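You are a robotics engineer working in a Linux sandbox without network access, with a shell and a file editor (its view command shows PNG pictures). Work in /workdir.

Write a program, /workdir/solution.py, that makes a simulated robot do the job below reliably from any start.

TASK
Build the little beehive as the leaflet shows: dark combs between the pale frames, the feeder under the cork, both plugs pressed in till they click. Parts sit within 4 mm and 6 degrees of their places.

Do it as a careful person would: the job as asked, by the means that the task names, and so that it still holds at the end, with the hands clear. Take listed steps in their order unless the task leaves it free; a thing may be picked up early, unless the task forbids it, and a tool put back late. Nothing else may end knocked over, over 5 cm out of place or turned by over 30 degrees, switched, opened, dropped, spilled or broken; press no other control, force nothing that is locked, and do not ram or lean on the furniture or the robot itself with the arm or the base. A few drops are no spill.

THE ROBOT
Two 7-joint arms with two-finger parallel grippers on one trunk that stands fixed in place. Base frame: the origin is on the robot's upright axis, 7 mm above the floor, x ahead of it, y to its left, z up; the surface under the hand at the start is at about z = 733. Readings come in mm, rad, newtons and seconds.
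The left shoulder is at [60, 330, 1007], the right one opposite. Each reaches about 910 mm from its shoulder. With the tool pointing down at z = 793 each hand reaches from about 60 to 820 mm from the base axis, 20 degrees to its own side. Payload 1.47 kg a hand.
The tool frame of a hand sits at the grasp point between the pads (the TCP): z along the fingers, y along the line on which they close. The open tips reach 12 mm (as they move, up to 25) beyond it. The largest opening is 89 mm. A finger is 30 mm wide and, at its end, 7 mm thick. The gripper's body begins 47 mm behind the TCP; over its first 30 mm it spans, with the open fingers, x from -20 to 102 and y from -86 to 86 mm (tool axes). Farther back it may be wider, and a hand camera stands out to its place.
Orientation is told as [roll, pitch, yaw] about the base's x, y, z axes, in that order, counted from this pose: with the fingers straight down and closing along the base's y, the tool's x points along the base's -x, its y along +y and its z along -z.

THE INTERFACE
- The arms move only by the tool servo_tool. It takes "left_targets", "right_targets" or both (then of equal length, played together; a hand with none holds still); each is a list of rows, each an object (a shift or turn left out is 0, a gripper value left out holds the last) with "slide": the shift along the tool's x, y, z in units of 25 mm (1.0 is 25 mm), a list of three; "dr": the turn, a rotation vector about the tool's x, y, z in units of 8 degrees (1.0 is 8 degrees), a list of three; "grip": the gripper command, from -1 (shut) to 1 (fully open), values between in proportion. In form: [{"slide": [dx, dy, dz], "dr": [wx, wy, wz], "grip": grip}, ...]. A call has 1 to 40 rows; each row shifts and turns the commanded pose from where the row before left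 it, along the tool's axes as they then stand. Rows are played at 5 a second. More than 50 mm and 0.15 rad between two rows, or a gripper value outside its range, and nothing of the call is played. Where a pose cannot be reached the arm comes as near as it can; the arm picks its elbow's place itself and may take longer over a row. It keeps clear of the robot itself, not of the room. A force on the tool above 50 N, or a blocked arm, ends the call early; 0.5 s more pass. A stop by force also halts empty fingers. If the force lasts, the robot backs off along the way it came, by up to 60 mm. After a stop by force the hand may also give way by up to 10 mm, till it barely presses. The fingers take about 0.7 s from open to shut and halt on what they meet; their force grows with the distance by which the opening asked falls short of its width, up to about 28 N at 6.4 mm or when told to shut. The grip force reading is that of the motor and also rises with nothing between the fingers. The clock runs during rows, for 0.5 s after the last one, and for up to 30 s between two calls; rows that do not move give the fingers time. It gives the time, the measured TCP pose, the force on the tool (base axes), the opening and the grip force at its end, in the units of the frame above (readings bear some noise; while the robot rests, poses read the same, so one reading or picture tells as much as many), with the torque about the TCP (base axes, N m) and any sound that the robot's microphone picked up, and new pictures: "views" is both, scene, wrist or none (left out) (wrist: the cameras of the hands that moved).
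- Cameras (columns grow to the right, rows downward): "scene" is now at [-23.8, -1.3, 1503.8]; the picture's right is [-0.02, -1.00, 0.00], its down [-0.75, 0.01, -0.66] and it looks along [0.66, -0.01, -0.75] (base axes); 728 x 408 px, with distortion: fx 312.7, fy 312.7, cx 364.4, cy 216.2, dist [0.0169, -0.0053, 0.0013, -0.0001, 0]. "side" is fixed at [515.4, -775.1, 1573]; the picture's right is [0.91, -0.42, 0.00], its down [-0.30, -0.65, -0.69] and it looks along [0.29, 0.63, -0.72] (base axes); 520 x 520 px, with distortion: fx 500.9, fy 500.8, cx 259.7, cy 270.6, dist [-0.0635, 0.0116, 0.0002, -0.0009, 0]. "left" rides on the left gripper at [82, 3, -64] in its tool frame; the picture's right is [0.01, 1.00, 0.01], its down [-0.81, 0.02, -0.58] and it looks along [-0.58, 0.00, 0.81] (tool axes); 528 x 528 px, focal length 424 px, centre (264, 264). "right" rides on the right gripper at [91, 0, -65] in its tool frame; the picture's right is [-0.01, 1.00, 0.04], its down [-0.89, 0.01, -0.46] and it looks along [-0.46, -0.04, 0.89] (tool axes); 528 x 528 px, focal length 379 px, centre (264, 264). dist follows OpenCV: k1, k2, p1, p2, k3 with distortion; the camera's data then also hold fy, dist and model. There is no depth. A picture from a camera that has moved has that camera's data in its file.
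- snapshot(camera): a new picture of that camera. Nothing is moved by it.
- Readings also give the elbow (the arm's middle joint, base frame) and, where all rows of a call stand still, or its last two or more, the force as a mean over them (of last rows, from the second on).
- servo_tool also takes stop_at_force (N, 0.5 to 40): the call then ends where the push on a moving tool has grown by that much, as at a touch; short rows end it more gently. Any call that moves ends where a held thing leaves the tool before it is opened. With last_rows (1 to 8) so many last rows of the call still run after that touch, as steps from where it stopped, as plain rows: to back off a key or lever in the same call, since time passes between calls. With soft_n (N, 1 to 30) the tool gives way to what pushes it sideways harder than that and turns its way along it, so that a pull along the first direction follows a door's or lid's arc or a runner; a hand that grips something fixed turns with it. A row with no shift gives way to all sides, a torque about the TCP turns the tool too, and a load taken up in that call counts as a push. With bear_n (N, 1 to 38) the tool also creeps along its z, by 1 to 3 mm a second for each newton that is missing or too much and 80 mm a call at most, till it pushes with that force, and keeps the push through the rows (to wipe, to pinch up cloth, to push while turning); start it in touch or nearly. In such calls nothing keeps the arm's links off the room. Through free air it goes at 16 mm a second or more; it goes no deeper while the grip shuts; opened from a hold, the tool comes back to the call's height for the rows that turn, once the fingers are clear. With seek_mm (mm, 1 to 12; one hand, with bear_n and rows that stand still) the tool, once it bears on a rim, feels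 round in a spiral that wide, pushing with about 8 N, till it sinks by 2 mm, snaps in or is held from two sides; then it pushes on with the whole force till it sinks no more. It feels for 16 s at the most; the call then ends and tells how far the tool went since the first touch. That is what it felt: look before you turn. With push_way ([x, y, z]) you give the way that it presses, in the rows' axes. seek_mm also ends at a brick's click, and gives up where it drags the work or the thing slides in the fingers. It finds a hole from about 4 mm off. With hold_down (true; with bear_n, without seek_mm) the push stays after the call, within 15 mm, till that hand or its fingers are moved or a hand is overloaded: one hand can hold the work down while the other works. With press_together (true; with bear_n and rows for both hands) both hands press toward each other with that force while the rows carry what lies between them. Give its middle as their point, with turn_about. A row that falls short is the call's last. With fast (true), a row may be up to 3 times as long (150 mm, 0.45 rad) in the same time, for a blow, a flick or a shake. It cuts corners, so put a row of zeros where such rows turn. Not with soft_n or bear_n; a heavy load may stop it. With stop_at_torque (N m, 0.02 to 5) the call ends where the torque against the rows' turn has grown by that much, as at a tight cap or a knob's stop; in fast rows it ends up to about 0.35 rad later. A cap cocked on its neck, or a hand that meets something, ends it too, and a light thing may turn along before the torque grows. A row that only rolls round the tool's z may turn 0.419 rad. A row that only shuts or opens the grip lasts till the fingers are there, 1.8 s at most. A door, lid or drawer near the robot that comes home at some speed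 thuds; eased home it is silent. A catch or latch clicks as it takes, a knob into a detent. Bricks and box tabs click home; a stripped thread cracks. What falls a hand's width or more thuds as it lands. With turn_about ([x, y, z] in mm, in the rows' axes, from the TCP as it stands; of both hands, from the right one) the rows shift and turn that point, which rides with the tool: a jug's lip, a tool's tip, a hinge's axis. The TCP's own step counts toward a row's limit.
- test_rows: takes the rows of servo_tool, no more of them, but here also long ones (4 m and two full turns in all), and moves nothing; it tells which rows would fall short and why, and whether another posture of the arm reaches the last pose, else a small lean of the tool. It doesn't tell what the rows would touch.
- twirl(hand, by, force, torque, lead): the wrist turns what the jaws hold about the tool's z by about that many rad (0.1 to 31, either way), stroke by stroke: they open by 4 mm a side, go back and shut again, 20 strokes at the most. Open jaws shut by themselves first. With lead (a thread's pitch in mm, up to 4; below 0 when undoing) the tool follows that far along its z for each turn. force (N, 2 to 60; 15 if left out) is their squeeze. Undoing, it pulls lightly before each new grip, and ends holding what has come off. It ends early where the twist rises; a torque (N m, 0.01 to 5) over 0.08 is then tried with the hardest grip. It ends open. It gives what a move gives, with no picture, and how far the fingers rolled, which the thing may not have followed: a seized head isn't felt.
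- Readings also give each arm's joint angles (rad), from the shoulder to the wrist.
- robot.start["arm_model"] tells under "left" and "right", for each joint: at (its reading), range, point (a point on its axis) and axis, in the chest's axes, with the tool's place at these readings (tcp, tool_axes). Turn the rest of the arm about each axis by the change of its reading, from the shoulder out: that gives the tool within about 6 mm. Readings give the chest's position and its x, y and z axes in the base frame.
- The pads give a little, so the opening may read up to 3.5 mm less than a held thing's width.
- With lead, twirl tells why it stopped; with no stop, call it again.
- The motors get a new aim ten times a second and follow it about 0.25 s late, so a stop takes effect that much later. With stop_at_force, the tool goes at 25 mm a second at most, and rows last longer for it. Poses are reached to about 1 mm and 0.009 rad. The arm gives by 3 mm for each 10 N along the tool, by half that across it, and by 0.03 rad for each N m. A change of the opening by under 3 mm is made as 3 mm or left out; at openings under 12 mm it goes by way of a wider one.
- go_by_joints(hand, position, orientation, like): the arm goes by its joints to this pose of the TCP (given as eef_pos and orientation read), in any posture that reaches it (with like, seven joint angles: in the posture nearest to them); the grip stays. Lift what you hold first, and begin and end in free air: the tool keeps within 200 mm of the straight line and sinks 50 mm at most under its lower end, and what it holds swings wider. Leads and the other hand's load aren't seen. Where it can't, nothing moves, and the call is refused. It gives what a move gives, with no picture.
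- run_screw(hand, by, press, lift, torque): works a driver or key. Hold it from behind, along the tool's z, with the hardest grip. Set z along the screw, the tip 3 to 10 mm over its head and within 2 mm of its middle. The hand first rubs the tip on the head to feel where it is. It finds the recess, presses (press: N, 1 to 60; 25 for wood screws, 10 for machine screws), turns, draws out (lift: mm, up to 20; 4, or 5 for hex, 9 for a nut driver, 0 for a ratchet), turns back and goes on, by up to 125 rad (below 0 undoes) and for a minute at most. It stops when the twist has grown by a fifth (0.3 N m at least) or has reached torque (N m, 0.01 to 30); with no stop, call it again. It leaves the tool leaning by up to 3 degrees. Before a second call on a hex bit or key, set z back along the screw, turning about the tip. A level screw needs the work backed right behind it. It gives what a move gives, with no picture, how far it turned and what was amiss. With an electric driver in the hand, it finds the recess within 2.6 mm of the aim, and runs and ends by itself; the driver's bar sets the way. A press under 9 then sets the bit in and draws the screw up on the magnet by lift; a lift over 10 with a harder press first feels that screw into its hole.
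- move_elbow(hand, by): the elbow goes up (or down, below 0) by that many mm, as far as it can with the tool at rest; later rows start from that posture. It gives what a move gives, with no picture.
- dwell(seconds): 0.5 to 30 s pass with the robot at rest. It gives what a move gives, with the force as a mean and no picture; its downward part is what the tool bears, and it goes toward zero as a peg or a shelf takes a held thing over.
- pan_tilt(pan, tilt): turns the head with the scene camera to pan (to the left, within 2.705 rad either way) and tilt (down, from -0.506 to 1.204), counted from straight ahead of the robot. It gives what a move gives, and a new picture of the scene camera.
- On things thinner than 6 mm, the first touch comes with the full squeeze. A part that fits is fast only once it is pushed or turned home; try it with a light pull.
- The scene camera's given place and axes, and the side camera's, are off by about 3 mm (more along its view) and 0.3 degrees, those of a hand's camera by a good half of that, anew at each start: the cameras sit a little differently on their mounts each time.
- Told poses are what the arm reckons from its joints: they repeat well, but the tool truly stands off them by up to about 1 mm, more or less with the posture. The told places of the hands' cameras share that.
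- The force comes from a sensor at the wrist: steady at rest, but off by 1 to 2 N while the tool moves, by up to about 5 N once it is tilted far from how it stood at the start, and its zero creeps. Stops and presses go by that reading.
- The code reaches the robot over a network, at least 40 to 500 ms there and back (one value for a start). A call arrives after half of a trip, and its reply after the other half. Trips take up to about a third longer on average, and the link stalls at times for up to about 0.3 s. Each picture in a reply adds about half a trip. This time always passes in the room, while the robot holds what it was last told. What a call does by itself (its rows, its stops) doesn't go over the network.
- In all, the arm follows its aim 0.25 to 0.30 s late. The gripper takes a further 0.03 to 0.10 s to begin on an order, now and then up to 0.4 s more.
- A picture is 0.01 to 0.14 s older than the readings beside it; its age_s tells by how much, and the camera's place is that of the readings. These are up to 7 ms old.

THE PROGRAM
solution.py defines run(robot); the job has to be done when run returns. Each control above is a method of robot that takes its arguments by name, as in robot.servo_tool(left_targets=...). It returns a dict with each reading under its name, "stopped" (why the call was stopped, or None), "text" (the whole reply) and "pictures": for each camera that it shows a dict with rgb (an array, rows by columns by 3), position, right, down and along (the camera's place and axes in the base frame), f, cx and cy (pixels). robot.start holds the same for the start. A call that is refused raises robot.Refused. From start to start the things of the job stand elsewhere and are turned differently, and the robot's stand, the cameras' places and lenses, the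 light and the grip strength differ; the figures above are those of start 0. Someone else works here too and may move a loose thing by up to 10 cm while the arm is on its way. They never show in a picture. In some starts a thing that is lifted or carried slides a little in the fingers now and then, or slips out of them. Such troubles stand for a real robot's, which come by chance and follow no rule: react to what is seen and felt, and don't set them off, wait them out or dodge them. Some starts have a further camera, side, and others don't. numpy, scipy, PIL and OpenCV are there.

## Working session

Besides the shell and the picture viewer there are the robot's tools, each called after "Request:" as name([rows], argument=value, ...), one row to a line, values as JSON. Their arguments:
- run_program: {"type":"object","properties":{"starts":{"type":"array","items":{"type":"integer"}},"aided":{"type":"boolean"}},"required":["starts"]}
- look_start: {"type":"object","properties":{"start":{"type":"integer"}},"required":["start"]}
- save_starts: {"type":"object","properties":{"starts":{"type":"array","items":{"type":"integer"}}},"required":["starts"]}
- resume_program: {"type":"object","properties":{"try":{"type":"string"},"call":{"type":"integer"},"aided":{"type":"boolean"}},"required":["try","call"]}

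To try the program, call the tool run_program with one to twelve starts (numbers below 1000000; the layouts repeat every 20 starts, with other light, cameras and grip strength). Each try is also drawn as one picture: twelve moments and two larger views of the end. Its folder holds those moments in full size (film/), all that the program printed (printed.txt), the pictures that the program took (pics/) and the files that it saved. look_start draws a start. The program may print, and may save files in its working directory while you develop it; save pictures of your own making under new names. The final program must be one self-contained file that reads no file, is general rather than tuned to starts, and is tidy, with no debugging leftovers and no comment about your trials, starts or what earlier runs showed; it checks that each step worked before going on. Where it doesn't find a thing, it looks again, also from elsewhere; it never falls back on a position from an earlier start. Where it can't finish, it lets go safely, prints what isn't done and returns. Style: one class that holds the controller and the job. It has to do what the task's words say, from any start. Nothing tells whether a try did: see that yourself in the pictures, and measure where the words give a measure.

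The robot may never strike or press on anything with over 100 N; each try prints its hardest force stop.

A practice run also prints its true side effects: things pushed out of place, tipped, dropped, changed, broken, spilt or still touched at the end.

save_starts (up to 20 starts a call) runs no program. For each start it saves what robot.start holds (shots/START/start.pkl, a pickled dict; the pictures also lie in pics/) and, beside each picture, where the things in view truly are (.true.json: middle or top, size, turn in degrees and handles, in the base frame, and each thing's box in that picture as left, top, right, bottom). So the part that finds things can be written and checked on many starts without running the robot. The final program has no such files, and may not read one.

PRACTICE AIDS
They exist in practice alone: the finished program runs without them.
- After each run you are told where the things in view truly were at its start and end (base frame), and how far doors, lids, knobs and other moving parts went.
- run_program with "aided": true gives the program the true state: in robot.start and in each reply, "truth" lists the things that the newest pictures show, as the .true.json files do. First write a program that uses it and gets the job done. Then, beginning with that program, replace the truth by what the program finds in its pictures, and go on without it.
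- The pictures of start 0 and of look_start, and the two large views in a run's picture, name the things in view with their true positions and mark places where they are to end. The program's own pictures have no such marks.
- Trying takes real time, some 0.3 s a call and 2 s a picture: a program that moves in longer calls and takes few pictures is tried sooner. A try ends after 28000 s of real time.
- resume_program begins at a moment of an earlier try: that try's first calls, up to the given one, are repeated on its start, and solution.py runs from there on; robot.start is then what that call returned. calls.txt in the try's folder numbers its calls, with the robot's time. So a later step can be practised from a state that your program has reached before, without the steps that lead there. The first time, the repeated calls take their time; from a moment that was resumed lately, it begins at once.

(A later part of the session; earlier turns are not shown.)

```bash
cd /workdir && cat src/70_handling.py src/80_job.py dev/trace.py dev/t.py
```

```text
    # ------------------------------------------------------------ taking and setting down

    def take(self, part, pick):
        """Closes the fingers on a part, checking on the way that it still lies where it did."""
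        hand, grip = pick.hand, pick.grip
        self.travel(hand, pick.joints, grip.opening)
        self.reach(hand, shift(z=40) @ part.pose @ grip.tool)
        for height in (0, 0):
            if not self.track(part, [self.picture(hand)], (1.5, 1.5, 0.4, 0, 0, 0.5 * bool(part.form.symmetry))):
                raise RuntimeError(f"the {part.name} is no longer where it was")
            self.reach(hand, shift(z=height) @ part.pose @ grip.tool, 4, stop_at_force=6)
        self.set_gap(hand, 0)
        if not -4.5 < self.gap(hand) - grip.width < 3:
            raise RuntimeError(f"the fingers missed the {part.name}")
        self.held = SimpleNamespace(part=part, hand=hand, grip=grip, width=self.gap(hand),
                                    pose=inverse(self.tool(hand)) @ part.pose)

    def watch(self, base=None):
        """Measures how the held part sits in the fingers, and where the part lies that is to take it."""
        held = self.held
        tool, views = self.tool(held.hand), [self.picture(held.hand)]
        pivot = tool @ shift(z=tip_of(held.width) - 8)
        for spread in ((2, 0.7, 2, 1.2, 2.5, 0.7), (6, 1, 6, 2, 10, 1.5)):
            result = self.match(held.part, views, tool @ held.pose, spread, pivot)
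            if is_sure(result):
                held.pose = inverse(tool) @ result.pose
                break
        held.part.pose = tool @ held.pose
        if base:
            self.track(base, views, (1.2, 1.2, 0.3, 0, 0, 0.4))
        return is_sure(result)

    def over(self, goal, height):
        """The tool pose that holds the part at a height over a goal."""
        return shift(z=height) @ goal @ inverse(self.held.pose)

    def carry(self, goal):
        """Lifts the held part and brings it over a goal."""
        held = self.held
        self.reach(held.hand, shift(z=12) @ self.tool(held.hand), 4)
        self.glide(held.hand, shift(z=RISE[held.part.kind] - 12) @ self.tool(held.hand), 12)
        self.watch()
        put = self.put(held.part, held.hand, SimpleNamespace(tool=inverse(held.pose), width=held.width), goal)
        if put is None:
            raise RuntimeError(f"the {held.part.name} sits badly in the fingers")
        held.pose = held.pose @ turn(z=-put.yaw)
        self.travel(held.hand, put.joints)

    def touch_down(self, goal, force=5.0):
        """Lowers the held part on a goal till it bears. Gives the height that is left."""
        hand = self.held.hand
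        self.glide(hand, self.over(goal, -2.5), 1.5, stop_at_force=force)
        return self.tool(hand)[2, 3] - self.over(goal, 0)[2, 3]

    def release(self):
        """Opens the fingers as far as there is room, and draws them up."""
        held, self.held = self.held, None
        tool = self.tool(held.hand)
        held.part.pose = tool @ held.pose
        gaps = np.arange(held.width + 3.5, held.grip.opening + 0.1)
        free = [gap for gap in gaps if self.room(tool[None], finger_boxes(gap), [held.part])[0] > 1]
        self.set_gap(held.hand, max(free, default=held.width + 3.5 + 6 * (held.part.kind not in FRAMES)))
        self.glide(held.hand, shift(z=15) @ tool, 3)
        self.glide(held.hand, shift(z=min(RISE[held.part.kind], 60)) @ tool)

    def set_down(self, spot):
        self.watch()
        self.reach(self.held.hand, self.over(spot, 8), 10)
        self.touch_down(spot)
        self.release()

    def insert(self):
        """Lowers the held part into its seat, feeling round for it if it lands on a rim."""
        part, hand = self.held.part, self.held.hand
        base, entry = self.parts[STEPS[part.name][0]], ENTRY[part.kind] * self.scale
        self.watch(base)
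        self.reach(hand, self.over(self.seat(part), RISE[part.kind]), 10)
        self.reach(hand, self.over(self.seat(part), entry + 8), 5, stop_at_force=6)
        for x, y in [(0, 0), (0, 0), (0, 0.9), (0, -0.9), (0.9, 0), (-0.9, 0), (0.9, 0.9), (-0.9, 0.9), (-0.9, -0.9), (0.9, -0.9)]:
            self.watch(base)
            goal = self.seat(part) @ shift(x, y)
            self.reach(hand, self.over(goal, entry + 3), 3)
            if self.touch_down(goal) < 3:
                return
            self.glide(hand, self.over(goal, entry + 6), 4)
        raise RuntimeError(f"the {part.name} did not go into its seat")

    def press_in(self):
        """Sets the held plug into its hole and presses till it clicks."""
        part, hand = self.held.part, self.held.hand
        entry = ENTRY[part.kind] * self.scale
        for height in (entry + 14, entry + 2):
            self.watch(self.parts["crown"])
            self.reach(hand, self.over(self.seat(part), height), 6)
        self.clicked = False
        self.touch_down(self.seat(part), 4)
        self.command(self.robot.servo_tool, **{hand + "_targets": [{}] * 5}, bear_n=36, seek_mm=3)

    # ------------------------------------------------------------ the job

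    def bring_floor(self):
        """Slides the floor by a cleat to where both hands reach it."""
        floor = self.parts["floor"]
        self.locate(floor)
        stops = self.way_to_site()
        if not stops:
            return True
        ways = [(pick.cost + put.cost + norm(pick.joints - put.joints), pick)
                for pick in self.picks(floor, floor.pose, self.grips(floor))
                if (put := self.put(floor, pick.hand, pick.grip, stops[-1]))]
        if not ways:
            raise RuntimeError("no hand can slide the floor")
        self.take(floor, min(ways, key=lambda item: item[0])[1])
        for stop in stops:
            self.glide(self.held.hand, self.over(stop, 0.5), 8)
        self.release()
        return False

    def is_seated(self, part):
        views = self.look_at(part)
        self.track(self.parts[STEPS[part.name][0]], views, (2, 2, 0.5, 0, 0, 0.7))
        result = self.match(part, views, self.seat(part), (1.5, 1.5, 4, 2, 2, 0.7 * bool(part.form.symmetry)))
        corners = list(itertools.product(*bounds(part.form.boxes).T))
        errors = np.abs(apply(result.pose, corners) - apply(self.seat(part), corners)).max(axis=0)
        if is_sure(result):
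            part.pose = result.pose
        return is_sure(result) and np.all(errors < [4, 4, 2.5])

    def add(self, part):
        """One go at bringing a part to its seat. Tells whether it sits there now."""
        self.locate(part)
        pick, spot = self.plan(part)
        self.take(part, pick)
        self.carry(self.seat(part) if spot is None else spot)
        if spot is not None:
            self.set_down(spot)
            return False
        if part.form.symmetry:
            self.insert()
        else:
            self.press_in()
        self.release()
        return self.is_seated(part)

    def back_off(self):
        """After a setback: lets go of what is held, and lifts the hand clear."""
        hand = self.busy
        if self.held:
            self.glide(hand, shift(z=-250) @ self.tool(hand), 4, stop_at_force=4)
            self.release()
        elif hand and self.clearance(hand, self.joints(hand), self.gap(hand))[0] < 25:
            self.set_gap(hand, min(self.gap(hand) + 8, 89))
            self.glide(hand, shift(z=45) @ self.tool(hand), 8)

    def persist(self, step, tries):
        for _ in range(tries):
            try:
                if step():
                    return True
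            except (RuntimeError, self.robot.Refused) as setback:
                print("Setback:", setback)
                self.back_off()
        return False

    def build(self):
        if self.persist(lambda: self.take_stock(self.survey()) is None, 2):
            self.persist(self.bring_floor, 4)
            for name in STEPS:
                if not self.persist(functools.partial(self.add, self.parts[name]), 4):
                    break
                self.built.append(name)
        if self.busy:
            self.park(self.busy)
        missing = [name for name in STEPS if name not in self.built]
        print("Not in place: " + ", ".join(missing) if missing else "The hive is built.")


def run(robot):
    HiveBuilder(robot).build()


# ================= DEV TRACE
import pickle, time, traceback
np.set_printoptions(precision=1, suppress=True, linewidth=220)
KIND={'hive floor':'floor','yellow hive body':'body','pale wax frame':'pale','dark comb frame':'dark','green feeder':'feeder','crown board':'crown','blue entrance slide':'slide','zinc hive roof':'roof','cork bung':'cork','red cell plug':'plug'}
def six(M): return np.r_[M[:3,3], rotvec(M)/DEG]
class Spy:
    def __init__(s, robot, owner): s.r=robot; s.o=owner; s.start=robot.start; s.Refused=robot.Refused
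    def __getattr__(s, name):
        f=getattr(s.r,name); o=s.o
        def g(**kw):
            o.calls+=1
            try: r=f(**kw)
            except s.Refused as e: o.log('REFUSED',name,e); raise
            if name=='snapshot': o.truth=r.get('truth'); return r
            h=kw.get('hand') or ('left' if 'left_targets' in kw else 'right')
            extra={k:v for k,v in r.items() if k not in s.start}
            rows=kw.get(h+'_targets',[]); d=np.sum([x.get('slide',[0,0,0]) for x in rows],0)*25 if rows else ''
            dq=np.abs(np.array(r[h+'_joint angles'])-kw['like']).max() if 'like' in kw else 0
            o.log('   .',name[:5],h[0],d,{k:v for k,v in kw.items() if isinstance(v,(int,float))} or '','at',np.array(r[h+'_eef_pos']),'F',np.array(r[h+'_ft_force']),'T',r[h+'_torque'],'gap',r[h+'_finger_gap'],f'DQ {dq:.2f}' if dq>.15 else '',r['stopped'] or '',extra or '')
            return r
        return g
class Traced(HiveBuilder):
    def __init__(s, robot):
        s.calls=0; s.f=open('log.txt','w'); s.vs=[]; s.ms=[]; s.truth=None; s.states=[]
        super().__init__(Spy(robot,s))
    def log(s,*a): print(s.calls,*a,file=s.f,flush=True)
    def picture(s,hand):
        v=super().picture(hand); v.id=len(s.vs); v.truth=s.truth
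        s.vs.append(dict(hand=hand,stated=v.stated,pose=v.pose,f=v.f,centre=v.centre,fingers=v.fingers,truth=s.truth,call=s.calls)); return v
    def match(s,part,views,guess,spread,pivot=None):
        r=super().match(part,views,guess,spread,pivot)
        mid=bounds(part.form.boxes).mean(0); c=apply(r.pose,mid); ts=[t for t in views[-1].truth or [] if KIND.get(t['name'])==part.kind]; e=''
        if ts: t=min(ts,key=lambda t:norm(c-t['centre'])); e=f"err {c-t['centre']} tilt {tilt_of(r.pose)/DEG:.1f}/{t['tilt']}"
        P=shift(*apply(guess,mid)) if pivot is None else pivot
        s.log(f'  m{len(s.ms)}',part.name,'held' if pivot is not None else '',f'v{views[0].id}+{len(views)-1} q {r.quality:.2f} w {r.weakest:.2f} n {r.pieces:.0f} d',six(inverse(P)@r.pose@inverse(guess)@P),e,'' if is_sure(r) else 'UNSURE')
        s.ms.append(dict(name=part.name,views=[v.id for v in views],guess=guess,spread=spread,pivot=pivot,pose=r.pose,q=r.quality,w=r.weakest,n=r.pieces,poses={p.name:p.pose for p in s.others()}))
        return r
    def state(s): return {**{k:getattr(s,k) for k in ('table','scale','mounts','mount_errors','table_edge','busy')},'built':list(s.built),'poses':{p.name:p.pose for p in s.others()},'call':s.calls,'reading':{k:v for k,v in s.reading.items() if k!='pictures'},'arms':s.arms}
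    def add(s,part): s.states.append(s.state()); return super().add(part)
    def is_seated(s,part,*a):
        r=super().is_seated(part,*a); s.log('SEAT',part.name,r,six(inverse(s.seat(part))@part.pose)); return r
    def take(s,part,pick):
        s.log('TAKE',part.name,pick.hand,f'cost {pick.cost:.1f} lean {180-tilt_of(part.pose@pick.grip.tool)/DEG:.0f} width {pick.grip.width:.1f}','t',s.reading['time']); return super().take(part,pick)
    def touch_down(s,*a,**k):
        r=super().touch_down(*a,**k); s.log(f' DOWN {s.held.part.name} left {r:.1f}'); return r
    def back_off(s):
        s.log('SETBACK',traceback.format_exc().strip().split('\n')[-1]); return super().back_off()
    def dump(s): pickle.dump(dict(vs=s.vs,ms=s.ms,states=s.states+[s.state()]),open('trace.pkl','wb'))
def run(robot):
    b=Traced(robot); t0=time.time()
    try: b.build()
    except Exception: print(traceback.format_exc()[-600:]); b.log(traceback.format_exc())
    b.dump(); print(f"t {b.reading['time']:.0f} real {time.time()-t0:.0f} calls {b.calls} pics {len(b.vs)}")
from L import *
ims=[]
for s in map(int,sys.argv[1:]):
    B=stock(s); t0=time.time(); o=[s]; f=B.parts['floor']; w=B.way_to_site()
    o.append(f.pose[:2,3].round())
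    if w: f.pose=w[-1]
    o.append(f.pose[:2,3].round())
    for n in STEPS:
        p=B.parts[n]
        try:
            pick,spot=B.plan(p); put=B.put(p,pick.hand,pick.grip,B.seat(p) if spot is None else spot)
            if p.kind not in FRAMES or spot is not None or pick.cost+put.cost>3.5: o.append(f"{n}:{pick.hand[0]}{180-tilt_of(pick.grip.tool)/DEG:.0f}/{pick.cost:.1f}+{put.cost:.1f}"+('' if spot is None else f'PARK{spot[:2,3]}'))
        except RuntimeError as e: o.append(f'[{e}]')
        p.pose=B.seat(p)
    print(*o,round(time.time()-t0))
```

```bash
cd /workdir && cat src/40_vision.py src/55_seeing.py
```

```text
# ---------------------------------------------------------------- pictures

def make_view(picture):
    """A picture as brightness and two colour contrasts, on a log scale, with its camera's stated pose."""
    stated = shift(*picture["position"])
    axes = np.transpose([picture["right"], picture["down"], picture["along"]])
    stated[:3, :3] = Rotation.from_matrix(axes).as_matrix()
    mix = np.float32([[1 / 3, 1 / 3, 1 / 3], [1.4, -1.4, 0], [0.5, 0.5, -1]])
    image = cv2.GaussianBlur(np.log(picture["rgb"] + np.float32(20)) @ mix.T, (0, 0), 0.6)
    return SimpleNamespace(image=image, stated=stated, pose=stated, f=picture["f"],
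                           centre=np.array([picture["cx"], picture["cy"]]) - 0.5)


def project(view, points):
    """Pixels of points given in the camera's axes."""
    return points[..., :2] / np.maximum(points[..., 2:], 1.0) * view.f + view.centre


def in_picture(view, pixels, border=4):
    return ((pixels > border) & (pixels < np.array(view.image.shape[1::-1]) - border)).all(axis=-1)


def sample(view, pixels):
    return cv2.remap(view.image, np.float32(pixels), None, cv2.INTER_CUBIC, borderMode=cv2.BORDER_REPLICATE)


def colours_at(views, points):
    """The middling colour of each point over the views that show it."""
    pixels = [project(view, apply(inverse(view.pose), points)) for view in views]
    colours = np.array([sample(view, where[None])[0] for view, where in zip(views, pixels)])
    seen = np.array([in_picture(view, where) & unhidden(view.pose[:3, 3], points, [view.fingers])
                     for view, where in zip(views, pixels)])
    return np.ma.median(np.ma.array(colours, mask=np.repeat(~seen[..., None], 3, axis=2)), axis=0).filled(np.nan)


def visible_edges(view, form, to_camera, solids):
    """The pieces of a shape's edges and outlines that the camera can see."""
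    edges = edges_from(form, np.linalg.inv(to_camera)[:3, 3])
    edges = edges[in_picture(view, project(view, apply(to_camera, edges[:, :3])))]
    return edges[unhidden(view.pose[:3, 3], apply(view.pose @ to_camera, edges[:, :3]), solids)]


def trace(view, edges, to_camera):
    """For edge pieces: their pixels, their extents and normals in the picture, and how far they
    move along the normal for a change of each entry of the matrix to_camera."""
    points = apply(to_camera, edges[:, :3])
    pixels = project(view, points)
    along = project(view, apply(to_camera, edges[:, :3] + edges[:, 3:])) - pixels
    length = norm(along)[:, None] + 1e-9
    normals = along[:, ::-1] * [1, -1] / length
    pull = np.c_[normals * view.f, -np.sum(normals * (pixels - view.centre), axis=1)] / points[:, 2:]
    slopes = pull[:, :, None] * np.c_[edges[:, :3], np.ones(len(edges))][:, None, :]
    return pixels, along * np.minimum(1, 10 / length), normals, slopes.reshape(-1, 12)


def edge_peaks(view, pixels, along, normals, reach):
    """Edges across each piece, in half pixels out to `reach`: their strengths (0 to 1) and exact offsets."""
    steps = np.arange(-2 * reach - 2, 2 * reach + 3, dtype=np.float32) / 2
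    across = np.float32(pixels[:, None] + normals[:, None] * steps[:, None])
    colours = sum(sample(view, across + np.float32(share * along[:, None])) for share in (-0.375, -0.125, 0.125, 0.375))
    slope = norm(colours[:, 2:] - colours[:, :-2]) / 4
    before, here, after = slope[:, :-2], slope[:, 1:-1], slope[:, 2:]
    strengths = np.where((here > before) & (here >= after), here ** 2 / (here ** 2 + 0.035 ** 2), 0)
    offsets = steps[2:-2] + 0.25 * (after - before) / np.maximum(2 * here - before - after, 1e-6)
    return strengths, offsets


def best_shift(strengths, slopes, reach):
    """Searches at random, ever more finely, for the parameters that put most pieces on edges."""
    random = np.random.default_rng(0)
    chosen = random.permutation(len(slopes))[:500]
    strengths, slopes = strengths[chosen], np.float32(slopes[chosen])
    count = slopes.shape[1]
    guesses = np.vstack([np.zeros(count), random.normal(size=(1500, count)) * random.uniform(0.2, 1.4, (1500, 1))])
    for blur in np.geomspace(max(reach / 8, 1.2), 0.8, 5):
        soft = strengths
        for k in range(int(5 * blur)):
            soft = np.maximum(soft, cv2.dilate(soft, np.ones((1, 3))) * np.float32(np.exp(-(2 * k + 1) / (8 * blur ** 2))))
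        columns = np.clip(2 * (np.float32(guesses) @ slopes.T + reach) + 0.5, 0, 4 * reach).astype(np.int32)
        scores = soft[np.arange(len(soft)), columns].mean(axis=1) - 0.004 * norm(guesses) ** 2
        best = guesses[np.argsort(-scores)[:25]]
        spread = np.linalg.cholesky(np.linalg.inv(2 * count * slopes.T @ slopes / len(slopes) / blur ** 2 + 8 * np.eye(count)))
        guesses = np.vstack([best, np.repeat(best, 30, axis=0) + random.normal(size=(750, count)) @ spread.T])
    return best[0]


def fit(sights, place, count, reaches=(60, 8, 3, 3)):
    """Fits `count` parameters, each in units of its expected spread, to the edges in pictures.

    A sight is a view, a shape and the solids that may hide it; place(parameters) gives each
    sight's matrix from shape to camera. The result's quality is the share of the pieces that lie on
    edges; weakest is that share for the direction of change that the edges bear out least.
    """
    values = np.zeros(count)
    for reach in reaches:
        matrices = np.array(place(values))
        changes = np.stack([np.array(place(values + 1e-3 * unit)) - matrices for unit in np.eye(count)], axis=-1)
        traces = []
        for index, ((view, form, solids), matrix) in enumerate(zip(sights, matrices)):
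            edges = visible_edges(view, form, matrix, solids)
            if len(edges):
                *where, slopes = trace(view, edges, matrix)
                traces.append((index, view, where, slopes @ changes[index, :3].reshape(12, count) * 1e3))
        if not traces:
            return SimpleNamespace(values=values, pieces=0.0, quality=0.0, weakest=0.0)
        slopes = np.vstack([item[3] for item in traces])
        reach = int(min(reach, 3 + 2.2 * np.percentile(norm(slopes), 90)))
        strengths, offsets = np.hstack([edge_peaks(view, *where, reach) for _, view, where, _ in traces])
        sizes = np.minimum(1, np.concatenate([norm(item[2][1]) for item in traces]) / 1.5)
        strengths = strengths * np.float32(sizes[:, None])
        searched = reach > 3 and count <= 8
        step = best_shift(strengths, slopes, reach) if searched else np.zeros(count)
        rows = np.arange(len(slopes))
        for width in np.geomspace(1 if searched else reach / 3, 0.5, 6):
            misses = offsets - (slopes @ step)[:, None]
            merits = strengths / (1 + (misses / (2 * width)) ** 2) ** 2
            nearest = merits.argmax(axis=1)
            weights, misses = merits[rows, nearest], misses[rows, nearest]
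            normal = slopes.T @ (slopes * weights[:, None]) + np.eye(count)
            step = step + np.linalg.solve(normal, slopes.T @ (weights * misses) - values - step)
        values = values + step
    ideal = slopes.T @ (slopes * sizes[:, None]) + np.eye(count)
    return SimpleNamespace(values=values, pieces=sizes.sum(), quality=weights.sum() / (sizes.sum() + 8),
                           weakest=np.linalg.eigvals(np.linalg.solve(ideal, normal)).real.min())


def is_sure(result):
    return result.quality > 0.36 and result.weakest > 0.2


# ---------------------------------------------------------------- maps of the table

# Poses of the left hand that show its half of the table: x, y, z, heading and lean.
SURVEY = ((520, 300, 1040, -110, -5), (600, 60, 1040, -60, 0), (450, 150, 1200, 0, 30), (660, 110, 1210, 0, 32),
          (680, 400, 1210, 0, 32), (700, 300, 1040, 0, 60), (620, 420, 1040, 80, 0), (430, 480, 1200, 10, 30))
CELL = 4.0
GRID = np.stack(np.meshgrid(100 + CELL * np.arange(288), -800 + CELL * np.arange(400), indexing="ij"), axis=-1)


def edge_map(views, height):
    """The pictures' edges cast on a level plane, as complex numbers with twice their direction."""
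    total, seen = 0, 0.7
    for view in views:
        if not hasattr(view, "rays"):
            dx, dy = (cv2.Sobel(view.image, cv2.CV_32F, k, 1 - k) / 8 for k in (1, 0))
            rows, columns = np.nonzero(cv2.Canny(np.int16(2000 * dx), np.int16(2000 * dy), 30, 70, L2gradient=True))
            double = np.sum((dx[rows, columns] + 1j * dy[rows, columns]) ** 2, axis=1)
            pixels = np.c_[columns, rows] - view.centre
            along = np.c_[-np.sin(np.angle(double) / 2), np.cos(np.angle(double) / 2)]
            view.rays = np.insert([pixels, pixels + along], 2, view.f, axis=2)
            view.strengths = np.abs(double) / (np.abs(double) + 0.035 ** 2)
        rays = view.rays @ view.pose[:3, :3].T
        eye = view.pose[:3, 3]
        start, end = (eye[:2] - GRID[0, 0] + rays[..., :2] * (height - eye[2]) / np.minimum(rays[..., 2:], -1)) / CELL
        piece = (end - start) @ [1, 1j]
        cells = np.round(start).astype(int)
        inside = ((cells >= 0) & (cells < GRID.shape[:2])).all(axis=1)
        field = np.zeros(GRID.shape[:2], np.complex64)
        np.add.at(field, tuple(cells[inside].T), (view.strengths * piece ** 2 / np.abs(piece))[inside])
        field = cv2.GaussianBlur(field.view(np.float32).reshape(GRID.shape), (0, 0), 0.9) @ np.complex64([1, 1j])
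        total = total + field / np.maximum(np.abs(field), 0.3)
        coarse = apply(inverse(view.pose), np.insert(GRID[::4, ::4], 2, height, axis=2))
        seen = seen + in_picture(view, project(view, coarse))
    return total / np.kron(seen, np.ones((4, 4)))


def likely_places(maps, edges, yaws):
    """Where level edge pieces match the edge maps: rows of x, y, yaw and score, the best first.

    maps(height) gives the Fourier transform of the edge map at a height over the table.
    """
    edges = edges[np.abs(edges[:, 5]) < 0.3 * norm(edges[:, 3:])]
    levels = 3 * np.round(edges[:, 2] / 3)
    pieces = edges[:, 3] + 1j * edges[:, 4]
    weights = pieces ** 2 / np.abs(pieces) / np.abs(pieces).sum()
    found = []
    for yaw in yaws:
        cells = np.round(apply(turn(z=yaw), edges[:, :3])[:, :2] / CELL).astype(int)
        product = 0
        for level in np.unique(levels):
            template = np.zeros(GRID.shape[:2], np.complex64)
            np.add.at(template, tuple(cells[levels == level].T), weights[levels == level] * np.exp(2j * yaw))
            product = product + maps(level) * np.conj(fft.fft2(template))
        scores = np.float32(fft.ifft2(product).real)
        peaks = (scores == cv2.dilate(scores, np.ones((5, 5)))) & (scores >= 0.3 * scores.max())
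        found.append(np.c_[GRID[peaks], np.full(peaks.sum(), yaw), scores[peaks]])
    found = np.vstack(found)
    return found[np.argsort(-found[:, 3])[:20000]]


def edges_from_above(form, rest):
    """The pieces of a resting shape that a view from above shows, in the axes of the table."""
    edges = edges_from(form, apply(inverse(rest), [0, 0, 600]))
    return np.c_[apply(rest, edges[:, :3]), edges[:, 3:] @ rest[:3, :3].T]

    # ------------------------------------------------------------ seeing

    def picture(self, hand):
        view = make_view(self.robot.snapshot(camera=hand)["pictures"][hand])
        view.hand, view.pose = hand, view.stated @ self.mount_errors[hand]
        view.fingers = self.tool(hand), finger_boxes(self.gap(hand)) + [[-1.5], [1.5]]
        self.mounts[hand] = inverse(self.tool(hand)) @ view.pose
        return view

    def sized(self, pose):
        """A pose with nominal lengths, brought to the kit's scale."""
        return shift(*(self.scale - 1) * pose[:3, 3]) @ pose

    def add_part(self, name, pose=None):
        kind = name.split()[0]
        self.parts[name] = SimpleNamespace(name=name, kind=kind, pose=pose, form=resized(SHAPES[kind], self.scale))
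        return self.parts[name]

    def others(self, *parts):
        return [other for other in self.parts.values()
                if other.pose is not None and not any(other is part for part in parts)]

    def match(self, part, views, guess, spread, pivot=None):
        """Fits a part's pose near a guess. The spread is in mm and degrees, along the pivot's axes."""
        if pivot is None:
            pivot = shift(*apply(guess, bounds(part.form.boxes).mean(axis=0)))
        ways = np.diag(np.multiply(spread, [1, 1, 1, DEG, DEG, DEG]))[np.flatnonzero(spread)]
        solids = [(other.pose, other.form.boxes) for other in self.others(part)]
        before, after = np.array([inverse(view.pose) @ pivot for view in views]), inverse(pivot) @ guess
        result = fit([(view, part.form, solids + [view.fingers]) for view in views],
                     lambda values: before @ twist(values @ ways) @ after, len(ways))
        result.pose = pivot @ twist(result.values @ ways) @ after
        result.merit = (result.quality - 0.3) * result.pieces
        return result

    def edge_maps(self, views):
        return functools.cache(lambda height: fft.fft2(np.complex64(edge_map(views, self.table + height))))

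    def candidates(self, part, views, maps, rest, count):
        """The poses, with their scores, at which a part resting in a certain way may lie."""
        symmetry = part.form.symmetry
        yaws = np.arange(0, 360 / symmetry, 3) * DEG if symmetry else [0]
        places = likely_places(maps, edges_from_above(part.form, rest), yaws)
        if part.kind in TINTS:
            top = apply(rest, bounds(part.form.boxes))[:, 2].max()
            middles = np.c_[places[:, :2], np.full(len(places), self.table + 0.75 * top)]
            places = places[TINTS[part.kind](*colours_at(views, middles).T[1:])]
        found = []
        while len(places) and len(found) < count:
            x, y, yaw, score = places[0]
            places = places[(norm(places[:, :2] - [x, y]) > 14) | (np.abs(wrap(places[:, 2] - yaw)) > 0.2)]
            pose = flat(x, y, self.table, yaw) @ rest
            if all(separation(pose, part.form.boxes, other.pose, other.form.boxes)[0] > -4.5
                   for other in self.others(part) if other.kind != "holder"):
                found.append((pose, score))
        return found

    def find(self, part, views, maps, rests=(np.eye(4),), count=4):
        """The best match of a part anywhere on the table."""
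        return max((self.match(part, views, pose, (3, 3, 1, 0, 0, 2 * bool(part.form.symmetry)))
                    for rest in rests for pose, _ in self.candidates(part, views, maps, rest, count)),
                   key=lambda result: result.quality, default=None)

    def calibrate(self, views):
        """Fits the cameras' mounts, the table's height and the kit's scale together with the parts' places."""
        parts = self.others()

        def state(values):
            errors = {hand: self.mount_errors[hand] @ twist(six * [3, 3, 4, 0.004, 0.004, 0.004])
                      for hand, six in zip(HANDS, values[2:14].reshape(2, 6))}
            table = self.table + 5 * values[0]
            poses = [flat(*part.pose[:2, 3] + 3 * change[:2], table, yaw_of(part.pose) + change[2] * DEG)
                     for part, change in zip(parts, values[14:].reshape(-1, 3))]
            return table, self.scale + 0.01 * values[1], errors, poses

        def place(values):
            _, scale, errors, poses = state(values)
            cameras = np.array([inverse(view.stated @ errors[view.hand]) for view in views])
            return np.vstack([cameras @ pose @ np.diag([scale, scale, scale, 1]) for pose in poses])

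        result = fit([(view, SHAPES[part.kind], [(o.pose, o.form.boxes) for o in self.others(part)] + [view.fingers])
                      for part in parts for view in views], place, 14 + 3 * len(parts), (9, 6, 4, 3, 3))
        self.table, self.scale, self.mount_errors, poses = state(result.values)
        for part, pose in zip(parts, poses):
            self.add_part(part.name, pose)
        for view in views:
            view.pose = view.stated @ self.mount_errors[view.hand]
        return result

    def find_table(self, views):
        """A first measure of the table's height and the kit's scale, from the roof."""
        found = []
        for self.table, self.scale in itertools.product(range(716, 770, 12), (0.92, 0.965, 1.01)):
            roof = self.add_part("roof")
            for pose, score in self.candidates(roof, views, self.edge_maps(views), np.eye(4), 1):
                found.append((score, self.scale, pose))
        _, scale, pose = max(found, key=lambda item: item[0])
        cameras = np.array([inverse(view.pose) @ pose for view in views])
        spread = np.array([3, 3, 5, 1.5 * DEG])
        values = fit([(view, SHAPES["roof"], [view.fingers]) for view in views], lambda values: cameras
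                     @ flat(*values[:4] * spread) @ np.diag([scale + 0.02 * values[4]] * 3 + [1]), 5).values
        self.table, self.scale = pose[2, 3] + values[2] * spread[2], scale + 0.02 * values[4]

    def map_table(self, views):
        """Finds the table's outline by its colour, and the leaflet that leans on it by its whiteness."""
        points = np.insert(GRID[::2, ::2], 2, self.table, axis=2)
        colours = colours_at(views, points.reshape(-1, 3)).reshape(points.shape)
        near = np.min([distance(points, part.pose, bounds(part.form.boxes)[None]) for part in self.others()], axis=0)
        usual = np.nanmedian(colours[(near > 20) & (near < 100)], axis=0)
        colours[near < 8] = usual
        alike = np.uint8(norm((colours - usual)[..., 1:]) < 0.4 * norm(usual[1:]))
        patches, _ = cv2.findContours(cv2.morphologyEx(alike, cv2.MORPH_OPEN, np.ones((5, 5))),
                                      cv2.RETR_EXTERNAL, cv2.CHAIN_APPROX_NONE)
        corners = cv2.convexHull(max(patches, key=cv2.contourArea))[:, 0]
        self.table_edge = np.float32(points[corners[:, 1], corners[:, 0], :2])

        whiteness = colours[..., 0] - norm(colours[..., 1:]) - usual[0] + norm(usual[1:])
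        whiteness = np.clip(np.nan_to_num(whiteness, nan=1.0), 0.3, 0.8)
        inland = self.inland(points) > 90
        around = np.insert(GRID[:162:2, :162:2] - GRID[80, 80], 2, 0, axis=2)
        found = []
        for yaw in np.arange(-24, 25, 2) * DEG:
            x, y, _ = np.moveaxis(apply(turn(z=-yaw), around), -1, 0)
            weights = np.where(np.abs(y) < 206, np.sign(x), -1) * (np.abs(x - 20) < 60) * (np.abs(y) < 290)
            scores = np.where(inland, cv2.filter2D(whiteness, -1, weights), -np.inf)
            found.append((scores.max(), flat(*points.reshape(-1, 3)[scores.argmax()], yaw) @ turn(y=-60 * DEG)))
        self.add_part("leaflet", max(found, key=lambda item: item[0])[1]).form = SHAPES["leaflet"]

    def inland(self, points):
        """How far points lie inside the table's outline."""
        normals = (np.roll(self.table_edge, -1, axis=0) - self.table_edge)[:, ::-1] * [1, -1]
        normals *= np.sign(np.sum(normals * (self.table_edge.mean(axis=0) - self.table_edge)))
        return np.min((points[..., :2] @ normals.T - np.sum(normals * self.table_edge, axis=1)) / norm(normals), axis=-1)

    def turn_about(self, part, views):
        """Turns a nearly symmetric part half round if the views favour that. Gives how plain the choice is."""
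        results = [self.match(part, views, part.pose @ turn(z=yaw), (1, 1, 0, 0, 0, 0.3)) for yaw in (0, np.pi)]
        part.pose = max(results, key=lambda result: result.merit).pose
        return abs(results[0].merit - results[1].merit)

    def sort_frames(self, views):
        """Names what hangs in the rack by the colour of its top bar."""
        seats = [self.parts["rack"].pose @ self.sized(seat) for seat in RACK_SEATS]
        spots = self.scale * np.array([(x, y, FRAME_TOP) for x in (-3, 3) for y in (-52, -49, -25, 25, 49, 52)])
        light, red, _ = np.transpose([np.nanmean(colours_at(views, apply(seat, spots)), axis=0) for seat in seats])
        paleness = np.where(red == red.min(), np.inf, light - red)
        for index, name in zip(np.argsort(paleness), ("dark 1", "dark 2", "dark 3", "pale 1", "pale 2", "feeder")):
            self.add_part(name, seats[index])

    def take_stock(self, views):
        """Finds everything on the table in the views. Gives the name of a thing that it misses, if any."""
        self.parts = {}
        self.find_table(views)
        for names, least in ((("roof", "crown", "floor", "body", "full_rack"), 0.27), (("slide", "plug", "cork"), 0.36)):
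            maps = self.edge_maps(views)
            for name in names:
                result = self.find(self.add_part(name), views, maps)
                if result is None or result.quality < least:
                    return name
                self.parts[name].pose = result.pose
            if "full_rack" in names:
                self.calibrate(views)
                self.add_part("rack", self.parts.pop("full_rack").pose)
                self.sort_frames(views)
        slide = self.parts["slide"].pose
        self.add_part("holder", flat(*slide[:2, 3], self.table, yaw_of(slide)))
        for name in ("floor", "body", "crown", "holder"):
            self.parts[name].facing = self.turn_about(self.parts[name], views)
        self.map_table(views)
        return None

    def survey(self, hands=HANDS):
        views = []
        for hand in hands:
            side = 1 if hand == "left" else -1
            for x, y, z, heading, lean in SURVEY:
                tool = shift(x, side * y, z) @ pointing(side * heading * DEG, lean * DEG)
                self.travel(hand, postures(self.arms[hand], tool)[0][0])
                views.append(self.picture(hand))
        return views

    def look(self, hand, points, span, count=2):
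        """Takes pictures of some points from `count` directions, from about `span` away."""
        if self.gap(hand) < 80:
            self.set_gap(hand, 89)
        solids = [(other.pose, other.form.boxes) for other in self.others()]
        options, views = [], []
        for heading, lean, far in itertools.product(range(0, 360, 30), (0, 20, 45, 62), (1, 1.25, 1.6)):
            tool = pointing(heading * DEG, lean * DEG)
            tool[:3, 3] = points.mean(axis=0) - apply(tool @ self.mounts[hand], [0, -0.06 * span * far, span * far])
            joints, costs = postures(self.arms[hand], tool)
            if len(joints) and self.clearance(hand, joints[0], 89)[0] > 35:
                camera = tool @ self.mounts[hand]
                cost = costs[0] + 3 * far - 4 * unhidden(camera[:3, 3], points, solids).mean()
                options.append(SimpleNamespace(joints=joints[0], along=camera[:3, 2], cost=cost))
        while options and len(views) < count:
            options.sort(key=lambda option: option.cost + 0.3 * norm(option.joints - self.joints(hand))
                         + sum(8 * max(option.along @ view.pose[:3, 2] - 0.65, 0) for view in views))
            self.travel(hand, options.pop(0).joints)
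            views.append(self.picture(hand))
        if not views:
            raise RuntimeError("no camera could be brought to look")
        return views

    def look_at(self, part, hand=None, count=2):
        points = apply(part.pose, edges_from(part.form, apply(inverse(part.pose), part.pose[:3, 3] + [0, 0, 600]))[:, :3])
        points = points[points[:, 2] > points[:, 2].max() - 30]
        if hand is None:
            hand = min(HANDS, key=lambda hand: norm(points.mean(axis=0) - self.arms[hand].shoulder)
                       - 120 * (hand == self.busy))
        return self.look(hand, points, 150 + 0.5 * norm(np.ptp(points, axis=0)), count)

    def shift_part(self, part, pose):
        """Notes a new pose of a part. What is built moves as one."""
        change = pose @ inverse(part.pose)
        for other in [self.parts[name] for name in self.built] if part.name in self.built else [part]:
            other.pose = change @ other.pose

    def track(self, part, views, spread):
        """Corrects a part's pose if the views show it about there."""
        result = self.match(part, views, part.pose, spread)
        if is_sure(result):
            self.shift_part(part, result.pose)
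        return is_sure(result)

    def locate(self, part, hand=None):
        """Measures where a part lies, and searches for it if it has gone from where it was."""
        spread = (4, 4, 1.5, 0, 0, 2) if part.form.symmetry else (4, 4, 3, 10, 10, 0)
        if self.track(part, self.look_at(part, hand), spread):
            return
        hand = self.busy
        for wide in (lambda: self.look(hand, np.array([[*part.pose[:2, 3], self.table]]), 420, 4), self.survey):
            views = wide()
            result = self.find(part, views, self.edge_maps(views))
            if result and is_sure(result):
                self.shift_part(part, result.pose)
                if self.track(part, self.look_at(part), spread):
                    return
        raise RuntimeError(f"the {part.name} was not found")
```

```bash
cd /workdir && cat dev/L.py dev/show.py dev/mont.py dev/build.sh dev/mkstock.py; ls runs | head -80; ls /tmp/*.pkl | head -50
```

```text
import os; os.environ['OMP_NUM_THREADS']=os.environ['OPENBLAS_NUM_THREADS']='1'
import sys,glob,pickle,time,functools
sys.path.insert(0,'/workdir/dev')
_src=''.join(open(f).read() for f in sorted(glob.glob('/workdir/src/[1-8]*.py'))); open('/tmp/all.py','w').write(_src); exec(compile(_src,'/tmp/all.py','exec'))
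from mont import mont
np.set_printoptions(precision=2,suppress=True,linewidth=200)
cv2.setNumThreads(1)
KIND={'hive floor':'floor','yellow hive body':'body','pale wax frame':'pale','dark comb frame':'dark','green feeder':'feeder','crown board':'crown','blue entrance slide':'slide','zinc hive roof':'roof','cork bung':'cork','red cell plug':'plug'}
def scaled(s): return np.diag([s,s,s,1.])
def mview(p):
    v=make_view(p); v.rgb=p['rgb']; return v
def survey(s):
    st,out=pickle.load(open(glob.glob(f'/workdir/runs/00[89]_start{s}/survey.pkl')[0],'rb'))
    vs=[]
    for c,r in out[:-1]:
        v=mview(r['pictures'][c]); v.hand=c; vs.append(v)
    tr={}
    for c,r in out:
        for t in r['truth']:
            if t['name'] in KIND: tr[(t['name'],tuple(np.round(np.array(t['centre'])/1)))]=t
    return st,vs,list(tr.values())
def draw(v,items,k=2,im=None):
    if im is None:
        im=cv2.resize(v.rgb[:,:,::-1],None,fx=k,fy=k,interpolation=cv2.INTER_CUBIC); im=(255*(im/255.)**.75).astype(np.uint8)
    for form,M,solids in items:
        C=inverse(v.pose)@M; e=visible_edges(v,form,C,solids)
        for p in project(v,apply(C,e[:,:3])): cv2.circle(im,tuple(np.round(((p+.5)*k-.5)*16).astype(int)),14,(255,255,0),-1,cv2.LINE_AA,4)
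    return im
P12=pickle.load(open('/workdir/dev/meas.pkl','rb'))
def v12(name,run='006'):
    p=pickle.load(open(f'/workdir/runs/{run}_start12/{name}.pkl','rb')); v=mview(p); st=p['state']
    h='L' if norm(p['position']-st['left_eef_pos'])<norm(p['position']-st['right_eef_pos']) else 'R'
    v.pose=v.stated@twist([P12[h+c] for c in 'xyz']+[P12[h+c]*DEG for c in 'abc']); v.hand=dict(L='left',R='right')[h]; v.state=st; v.truth=p['truth']
    v.tool=shift(*st[v.hand+'_eef_pos']); v.tool[:3,:3]=Rotation.from_euler('xyz',st[v.hand+'_orientation']).as_matrix(); v.tool=v.tool@TOOL_DOWN
    return v
def p12(c): return flat(P12[c+'x'],P12[c+'y'],P12['z'],P12.get(c+'a',0)*DEG)
def tune(name,obs,rng=4,absax=(0,1)):
    """obs: (view, form, M, solids). scans each distinct coordinate."""
    E=[];S=[];O=[];J=[]; R=int(rng*3)+3
    for v,f,M,sol in obs:
        C=inverse(v.pose)@M; e=visible_edges(v,f,C,sol)
        if len(e)<3: continue
        *w,sl=trace(v,e,C); s,o=edge_peaks(v,*w,R); E.append(e);S.append(s*np.minimum(1,norm(w[1])/6)[:,None]);O.append(o);J.append(sl.reshape(-1,3,4)[:,:,3]@C[:3,:3])
    E,S,O,J=map(np.vstack,(E,S,O,J)); straight=(abs(E[:,3:])>1e-6).sum(1)==1
    groups=[]
    if len(f.profile):
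        r=norm(E[:,:2])
        for val in np.unique(r.round(2)): groups.append(('r',val,(abs(r-val)<.01)*(J[:,:2]*E[:,:2]).sum(1)/r))
    for a in range(3):
        if len(f.profile) and a<2: continue
        c=(abs(E[:,a]) if a in absax else E[:,a]).round(2); ok=(straight|(a==2))&(abs(E[:,3+a])<1e-6)
        for val in np.unique(c[ok]):
            m=ok&(c==val)
            if m.sum()>25: groups.append(('xyz'[a],val,m*J[:,a]*(np.sign(E[:,a]) if a in absax else 1)))
    d=np.zeros(len(groups)); q=d.copy(); G=np.array([g[2] for g in groups]); ds=np.arange(-rng,rng+.01,.1)
    for it in range(3):
        for k in range(len(G)):
            m=G[k]!=0; base=(d@G-d[k]*G[k])[m]; Sm,Om=S[m],O[m]
            sc=[(Sm/(1+(Om-(base+x*G[k][m])[:,None])**2)**2).max(1).mean()-.002*abs(x) for x in ds]; d[k]=ds[np.argmax(sc)]; q[k]=max(sc)
    print(name,'; '.join(f'{g[0]} {g[1]}->{g[1]+x:.1f} ({qq:.2f})' for g,x,qq in zip(groups,d,q)))
def refit(views,form,M,sig,solids=(),**kw):
    sig=np.array(sig,float); sig[3:]*=DEG; c=shift(*bounds(form.boxes).mean(0))
    pose=lambda x: M@c@twist(x*sig)@inverse(c)
    r=fit([(v,form,list(solids)) for v in views],lambda x:[inverse(v.pose)@pose(x) for v in views],6,**kw)
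    return pose(r.values),r
def offline(s):
    st,vs,tr=survey(s); B=HiveBuilder(SimpleNamespace(start=st))
    for h in HANDS: B.mounts[h]=inverse(B.tool(h))@make_view(st['pictures'][h]).pose
    for v in vs: v.fingers=(v.pose@inverse(B.mounts[v.hand]),finger_boxes(89)+[[-1.5],[1.5]])
    return B,vs,tr
def terr(B,p,tr):
    c=apply(p.pose,bounds(p.form.boxes).mean(0)); ts=[t for t in tr if KIND.get(t['name'])==p.kind]
    if not ts: return c.round(0)
    t=min(ts,key=lambda t:norm(c-t['centre'])); n=p.form.symmetry
    return np.r_[c-t['centre'],wrap((yaw_of(p.pose)-t['yaw']*DEG)*n)/DEG/max(n,1)].round(1)
def calibrated(s):
    B,vs,tr=offline(s); B.table,B.scale,B.mount_errors,poses=pickle.load(open(f'/tmp/cal{s}.pkl','rb'))
    for k,p in poses.items(): B.add_part(k,p)
    for v in vs: v.pose=v.stated@B.mount_errors[v.hand]
    return B,vs,tr
def cropat(v,P,items,k=3,size=(300,300)):
    return cv2.getRectSubPix(draw(v,items,k),size,tuple(k*project(v,apply(inverse(v.pose),P))))
def stock(s):
    st,B=pickle.load(open(f'/workdir/dev/stock/{s}.pkl','rb')); b=HiveBuilder(SimpleNamespace(start=st)); b.__dict__.update(B)
    for p in list(b.parts.values()):
        if p.kind!='leaflet': b.add_part(p.name,p.pose)
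    return b
def plan_image(B,extra=(),k=.3):
    im=np.full((int(1000*k),int(1500*k),3),255,np.uint8); px=lambda P:np.int32(np.c_[750-P[:,1],1150-P[:,0]]*k)
    cv2.polylines(im,[px(B.table_edge)],True,(0,160,0))
    for M,bx,c in [(p.pose,p.form.boxes,(90,90,90)) for p in B.others()]+list(extra):
        for b in bx: cv2.polylines(im,[cv2.convexHull(px(apply(M,list(itertools.product(*b.T)))).copy())],True,c)
    return im
def rundir(tag): return sorted(glob.glob(f'/workdir/runs/*start{tag}') if str(tag).isdigit() else glob.glob(f'/workdir/runs/{tag}'))[-1]
class Run:
    def __init__(s,tag):
        s.d=rundir(tag); s.__dict__.update(pickle.load(open(s.d+'/trace.pkl','rb')))
        s.files=sorted(glob.glob(s.d+'/pics/*.png'),key=lambda f:int(f.split('/')[-1].split('_')[0])); s.files=[f for f in s.files if '/000_' not in f][-len(s.vs):]
    def view(s,i):
        d=s.vs[i]; P=d['stated']; v=mview(dict(rgb=cv2.imread(s.files[i])[:,:,::-1],position=P[:3,3],right=P[:3,0],down=P[:3,1],along=P[:3,2],f=d['f'],cx=264,cy=264)); v.__dict__.update(d); v.id=i
        v.pose=v.stated@s.states[-1]['mount_errors'][v.hand] if i<16 else d['pose']; return v
    def builder(s,k=-1,poses=None):
        st=s.states[k]; b=HiveBuilder.__new__(HiveBuilder); b.__dict__.update(st); b.parts={}; b.held=None
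        for n,p in (poses or st['poses']).items(): b.add_part(n,p)
        return b
    def redo(s,k,spread=None,guess=None):
        m=s.ms[k]; b=s.builder(poses=m['poses']); p=b.parts.get(m['name']) or b.add_part(m['name'])
        return b.match(p,[s.view(i) for i in m['views']],m['guess'] if guess is None else guess,spread or m['spread'],m['pivot'])
    def show(s,k,zoom=1,pose=None):
        m=s.ms[k]; b=s.builder(poses=m['poses']); p=b.parts.get(m['name']) or b.add_part(m['name']); ims=[]
        for i in m['views'][:4]:
            v=s.view(i); im=draw(v,[(p.form,m['pose'] if pose is None else pose,[(o.pose,o.form.boxes) for o in b.others(p)]+[v.fingers])],zoom); cv2.putText(im,f"m{k} v{i} {m['name']} {m['q']:.2f}",(4,16),0,.55,(255,255,255),2); ims.append(im)
        return ims
def six(M): return np.r_[M[:3,3], rotvec(M)/DEG]
# show.py cols zoom run m12 v3 ... [run m..]
from L import *
ims=[]; z=float(sys.argv[2])
for a in sys.argv[3:]:
    if a[0]=='m': ims+=R.show(int(a[1:]),z)
    elif a[0]=='v': ims.append(draw(R.view(int(a[1:])),[],z))
    else: R=Run(a)
mont(ims,int(sys.argv[1]),'/workdir/v/a.png')
import sys,pickle,cv2,numpy as np
def load(f):
    if f.endswith('.pkl'): return pickle.load(open(f,'rb'))['rgb'][:,:,::-1].copy()
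    return cv2.imread(f)
def mont(ims,cols,out,scale=1):
    h=max(i.shape[0] for i in ims); w=max(i.shape[1] for i in ims)
    rows=-(-len(ims)//cols); M=np.zeros((rows*h,cols*w,3),np.uint8)
    for k,i in enumerate(ims): M[k//cols*h:k//cols*h+i.shape[0],k%cols*w:k%cols*w+i.shape[1]]=i
    if scale!=1: M=cv2.resize(M,None,fx=scale,fy=scale,interpolation=cv2.INTER_AREA if scale<1 else cv2.INTER_CUBIC)
    cv2.imwrite(out,M)
if __name__=='__main__':
    mont([load(f) for f in sys.argv[4:]],int(sys.argv[2]),sys.argv[1],float(sys.argv[3]))
#!/bin/sh
cd /workdir && cat src/[1-8]*.py > solution.py
[ -n "$1" ] && cat "$@" >> solution.py
python3 -c "import ast;ast.parse(open('/workdir/solution.py').read())"
from L import *
for s in map(int,sys.argv[1:]):
    B,vs,tr=offline(s); t0=time.time(); miss=B.take_stock(vs)
    L=inverse(B.parts['rack'].pose)@B.parts['leaflet'].pose
    print(s,miss,L[:2,3].round(),round(yaw_of(L)/DEG),*[f'!! {p.name} {terr(B,p,tr)}' for p in B.others() if p.kind in KIND.values() and abs(terr(B,p,tr)).max()>2.5],round(time.time()-t0),end=' | ')
    st={k:v for k,v in B.robot.start.items() if k!='pictures'}
    pickle.dump((st,{k:getattr(B,k) for k in ('table','scale','mounts','mount_errors','parts','table_edge')}),open(f'stock/{s%20}.pkl','wb'))
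002_start1
003_start12
004_start12
006_start12
007_start12
008_start40
008_start41
008_start42
008_start43
008_start44
008_start45
008_start46
008_start47
008_start48
008_start49
009_start50
009_start51
009_start52
009_start53
009_start54
009_start55
009_start56
009_start57
009_start58
009_start59
/tmp/cal40.pkl
/tmp/cal41.pkl
/tmp/cal42.pkl
/tmp/cal43.pkl
/tmp/cal44.pkl
/tmp/cal45.pkl
/tmp/cal46.pkl
/tmp/cal47.pkl
/tmp/cal48.pkl
/tmp/cal49.pkl
/tmp/cal50.pkl
/tmp/cal51.pkl
/tmp/cal52.pkl
/tmp/cal53.pkl
/tmp/cal54.pkl
/tmp/cal55.pkl
/tmp/cal56.pkl
/tmp/cal57.pkl
/tmp/cal58.pkl
/tmp/cal59.pkl
```

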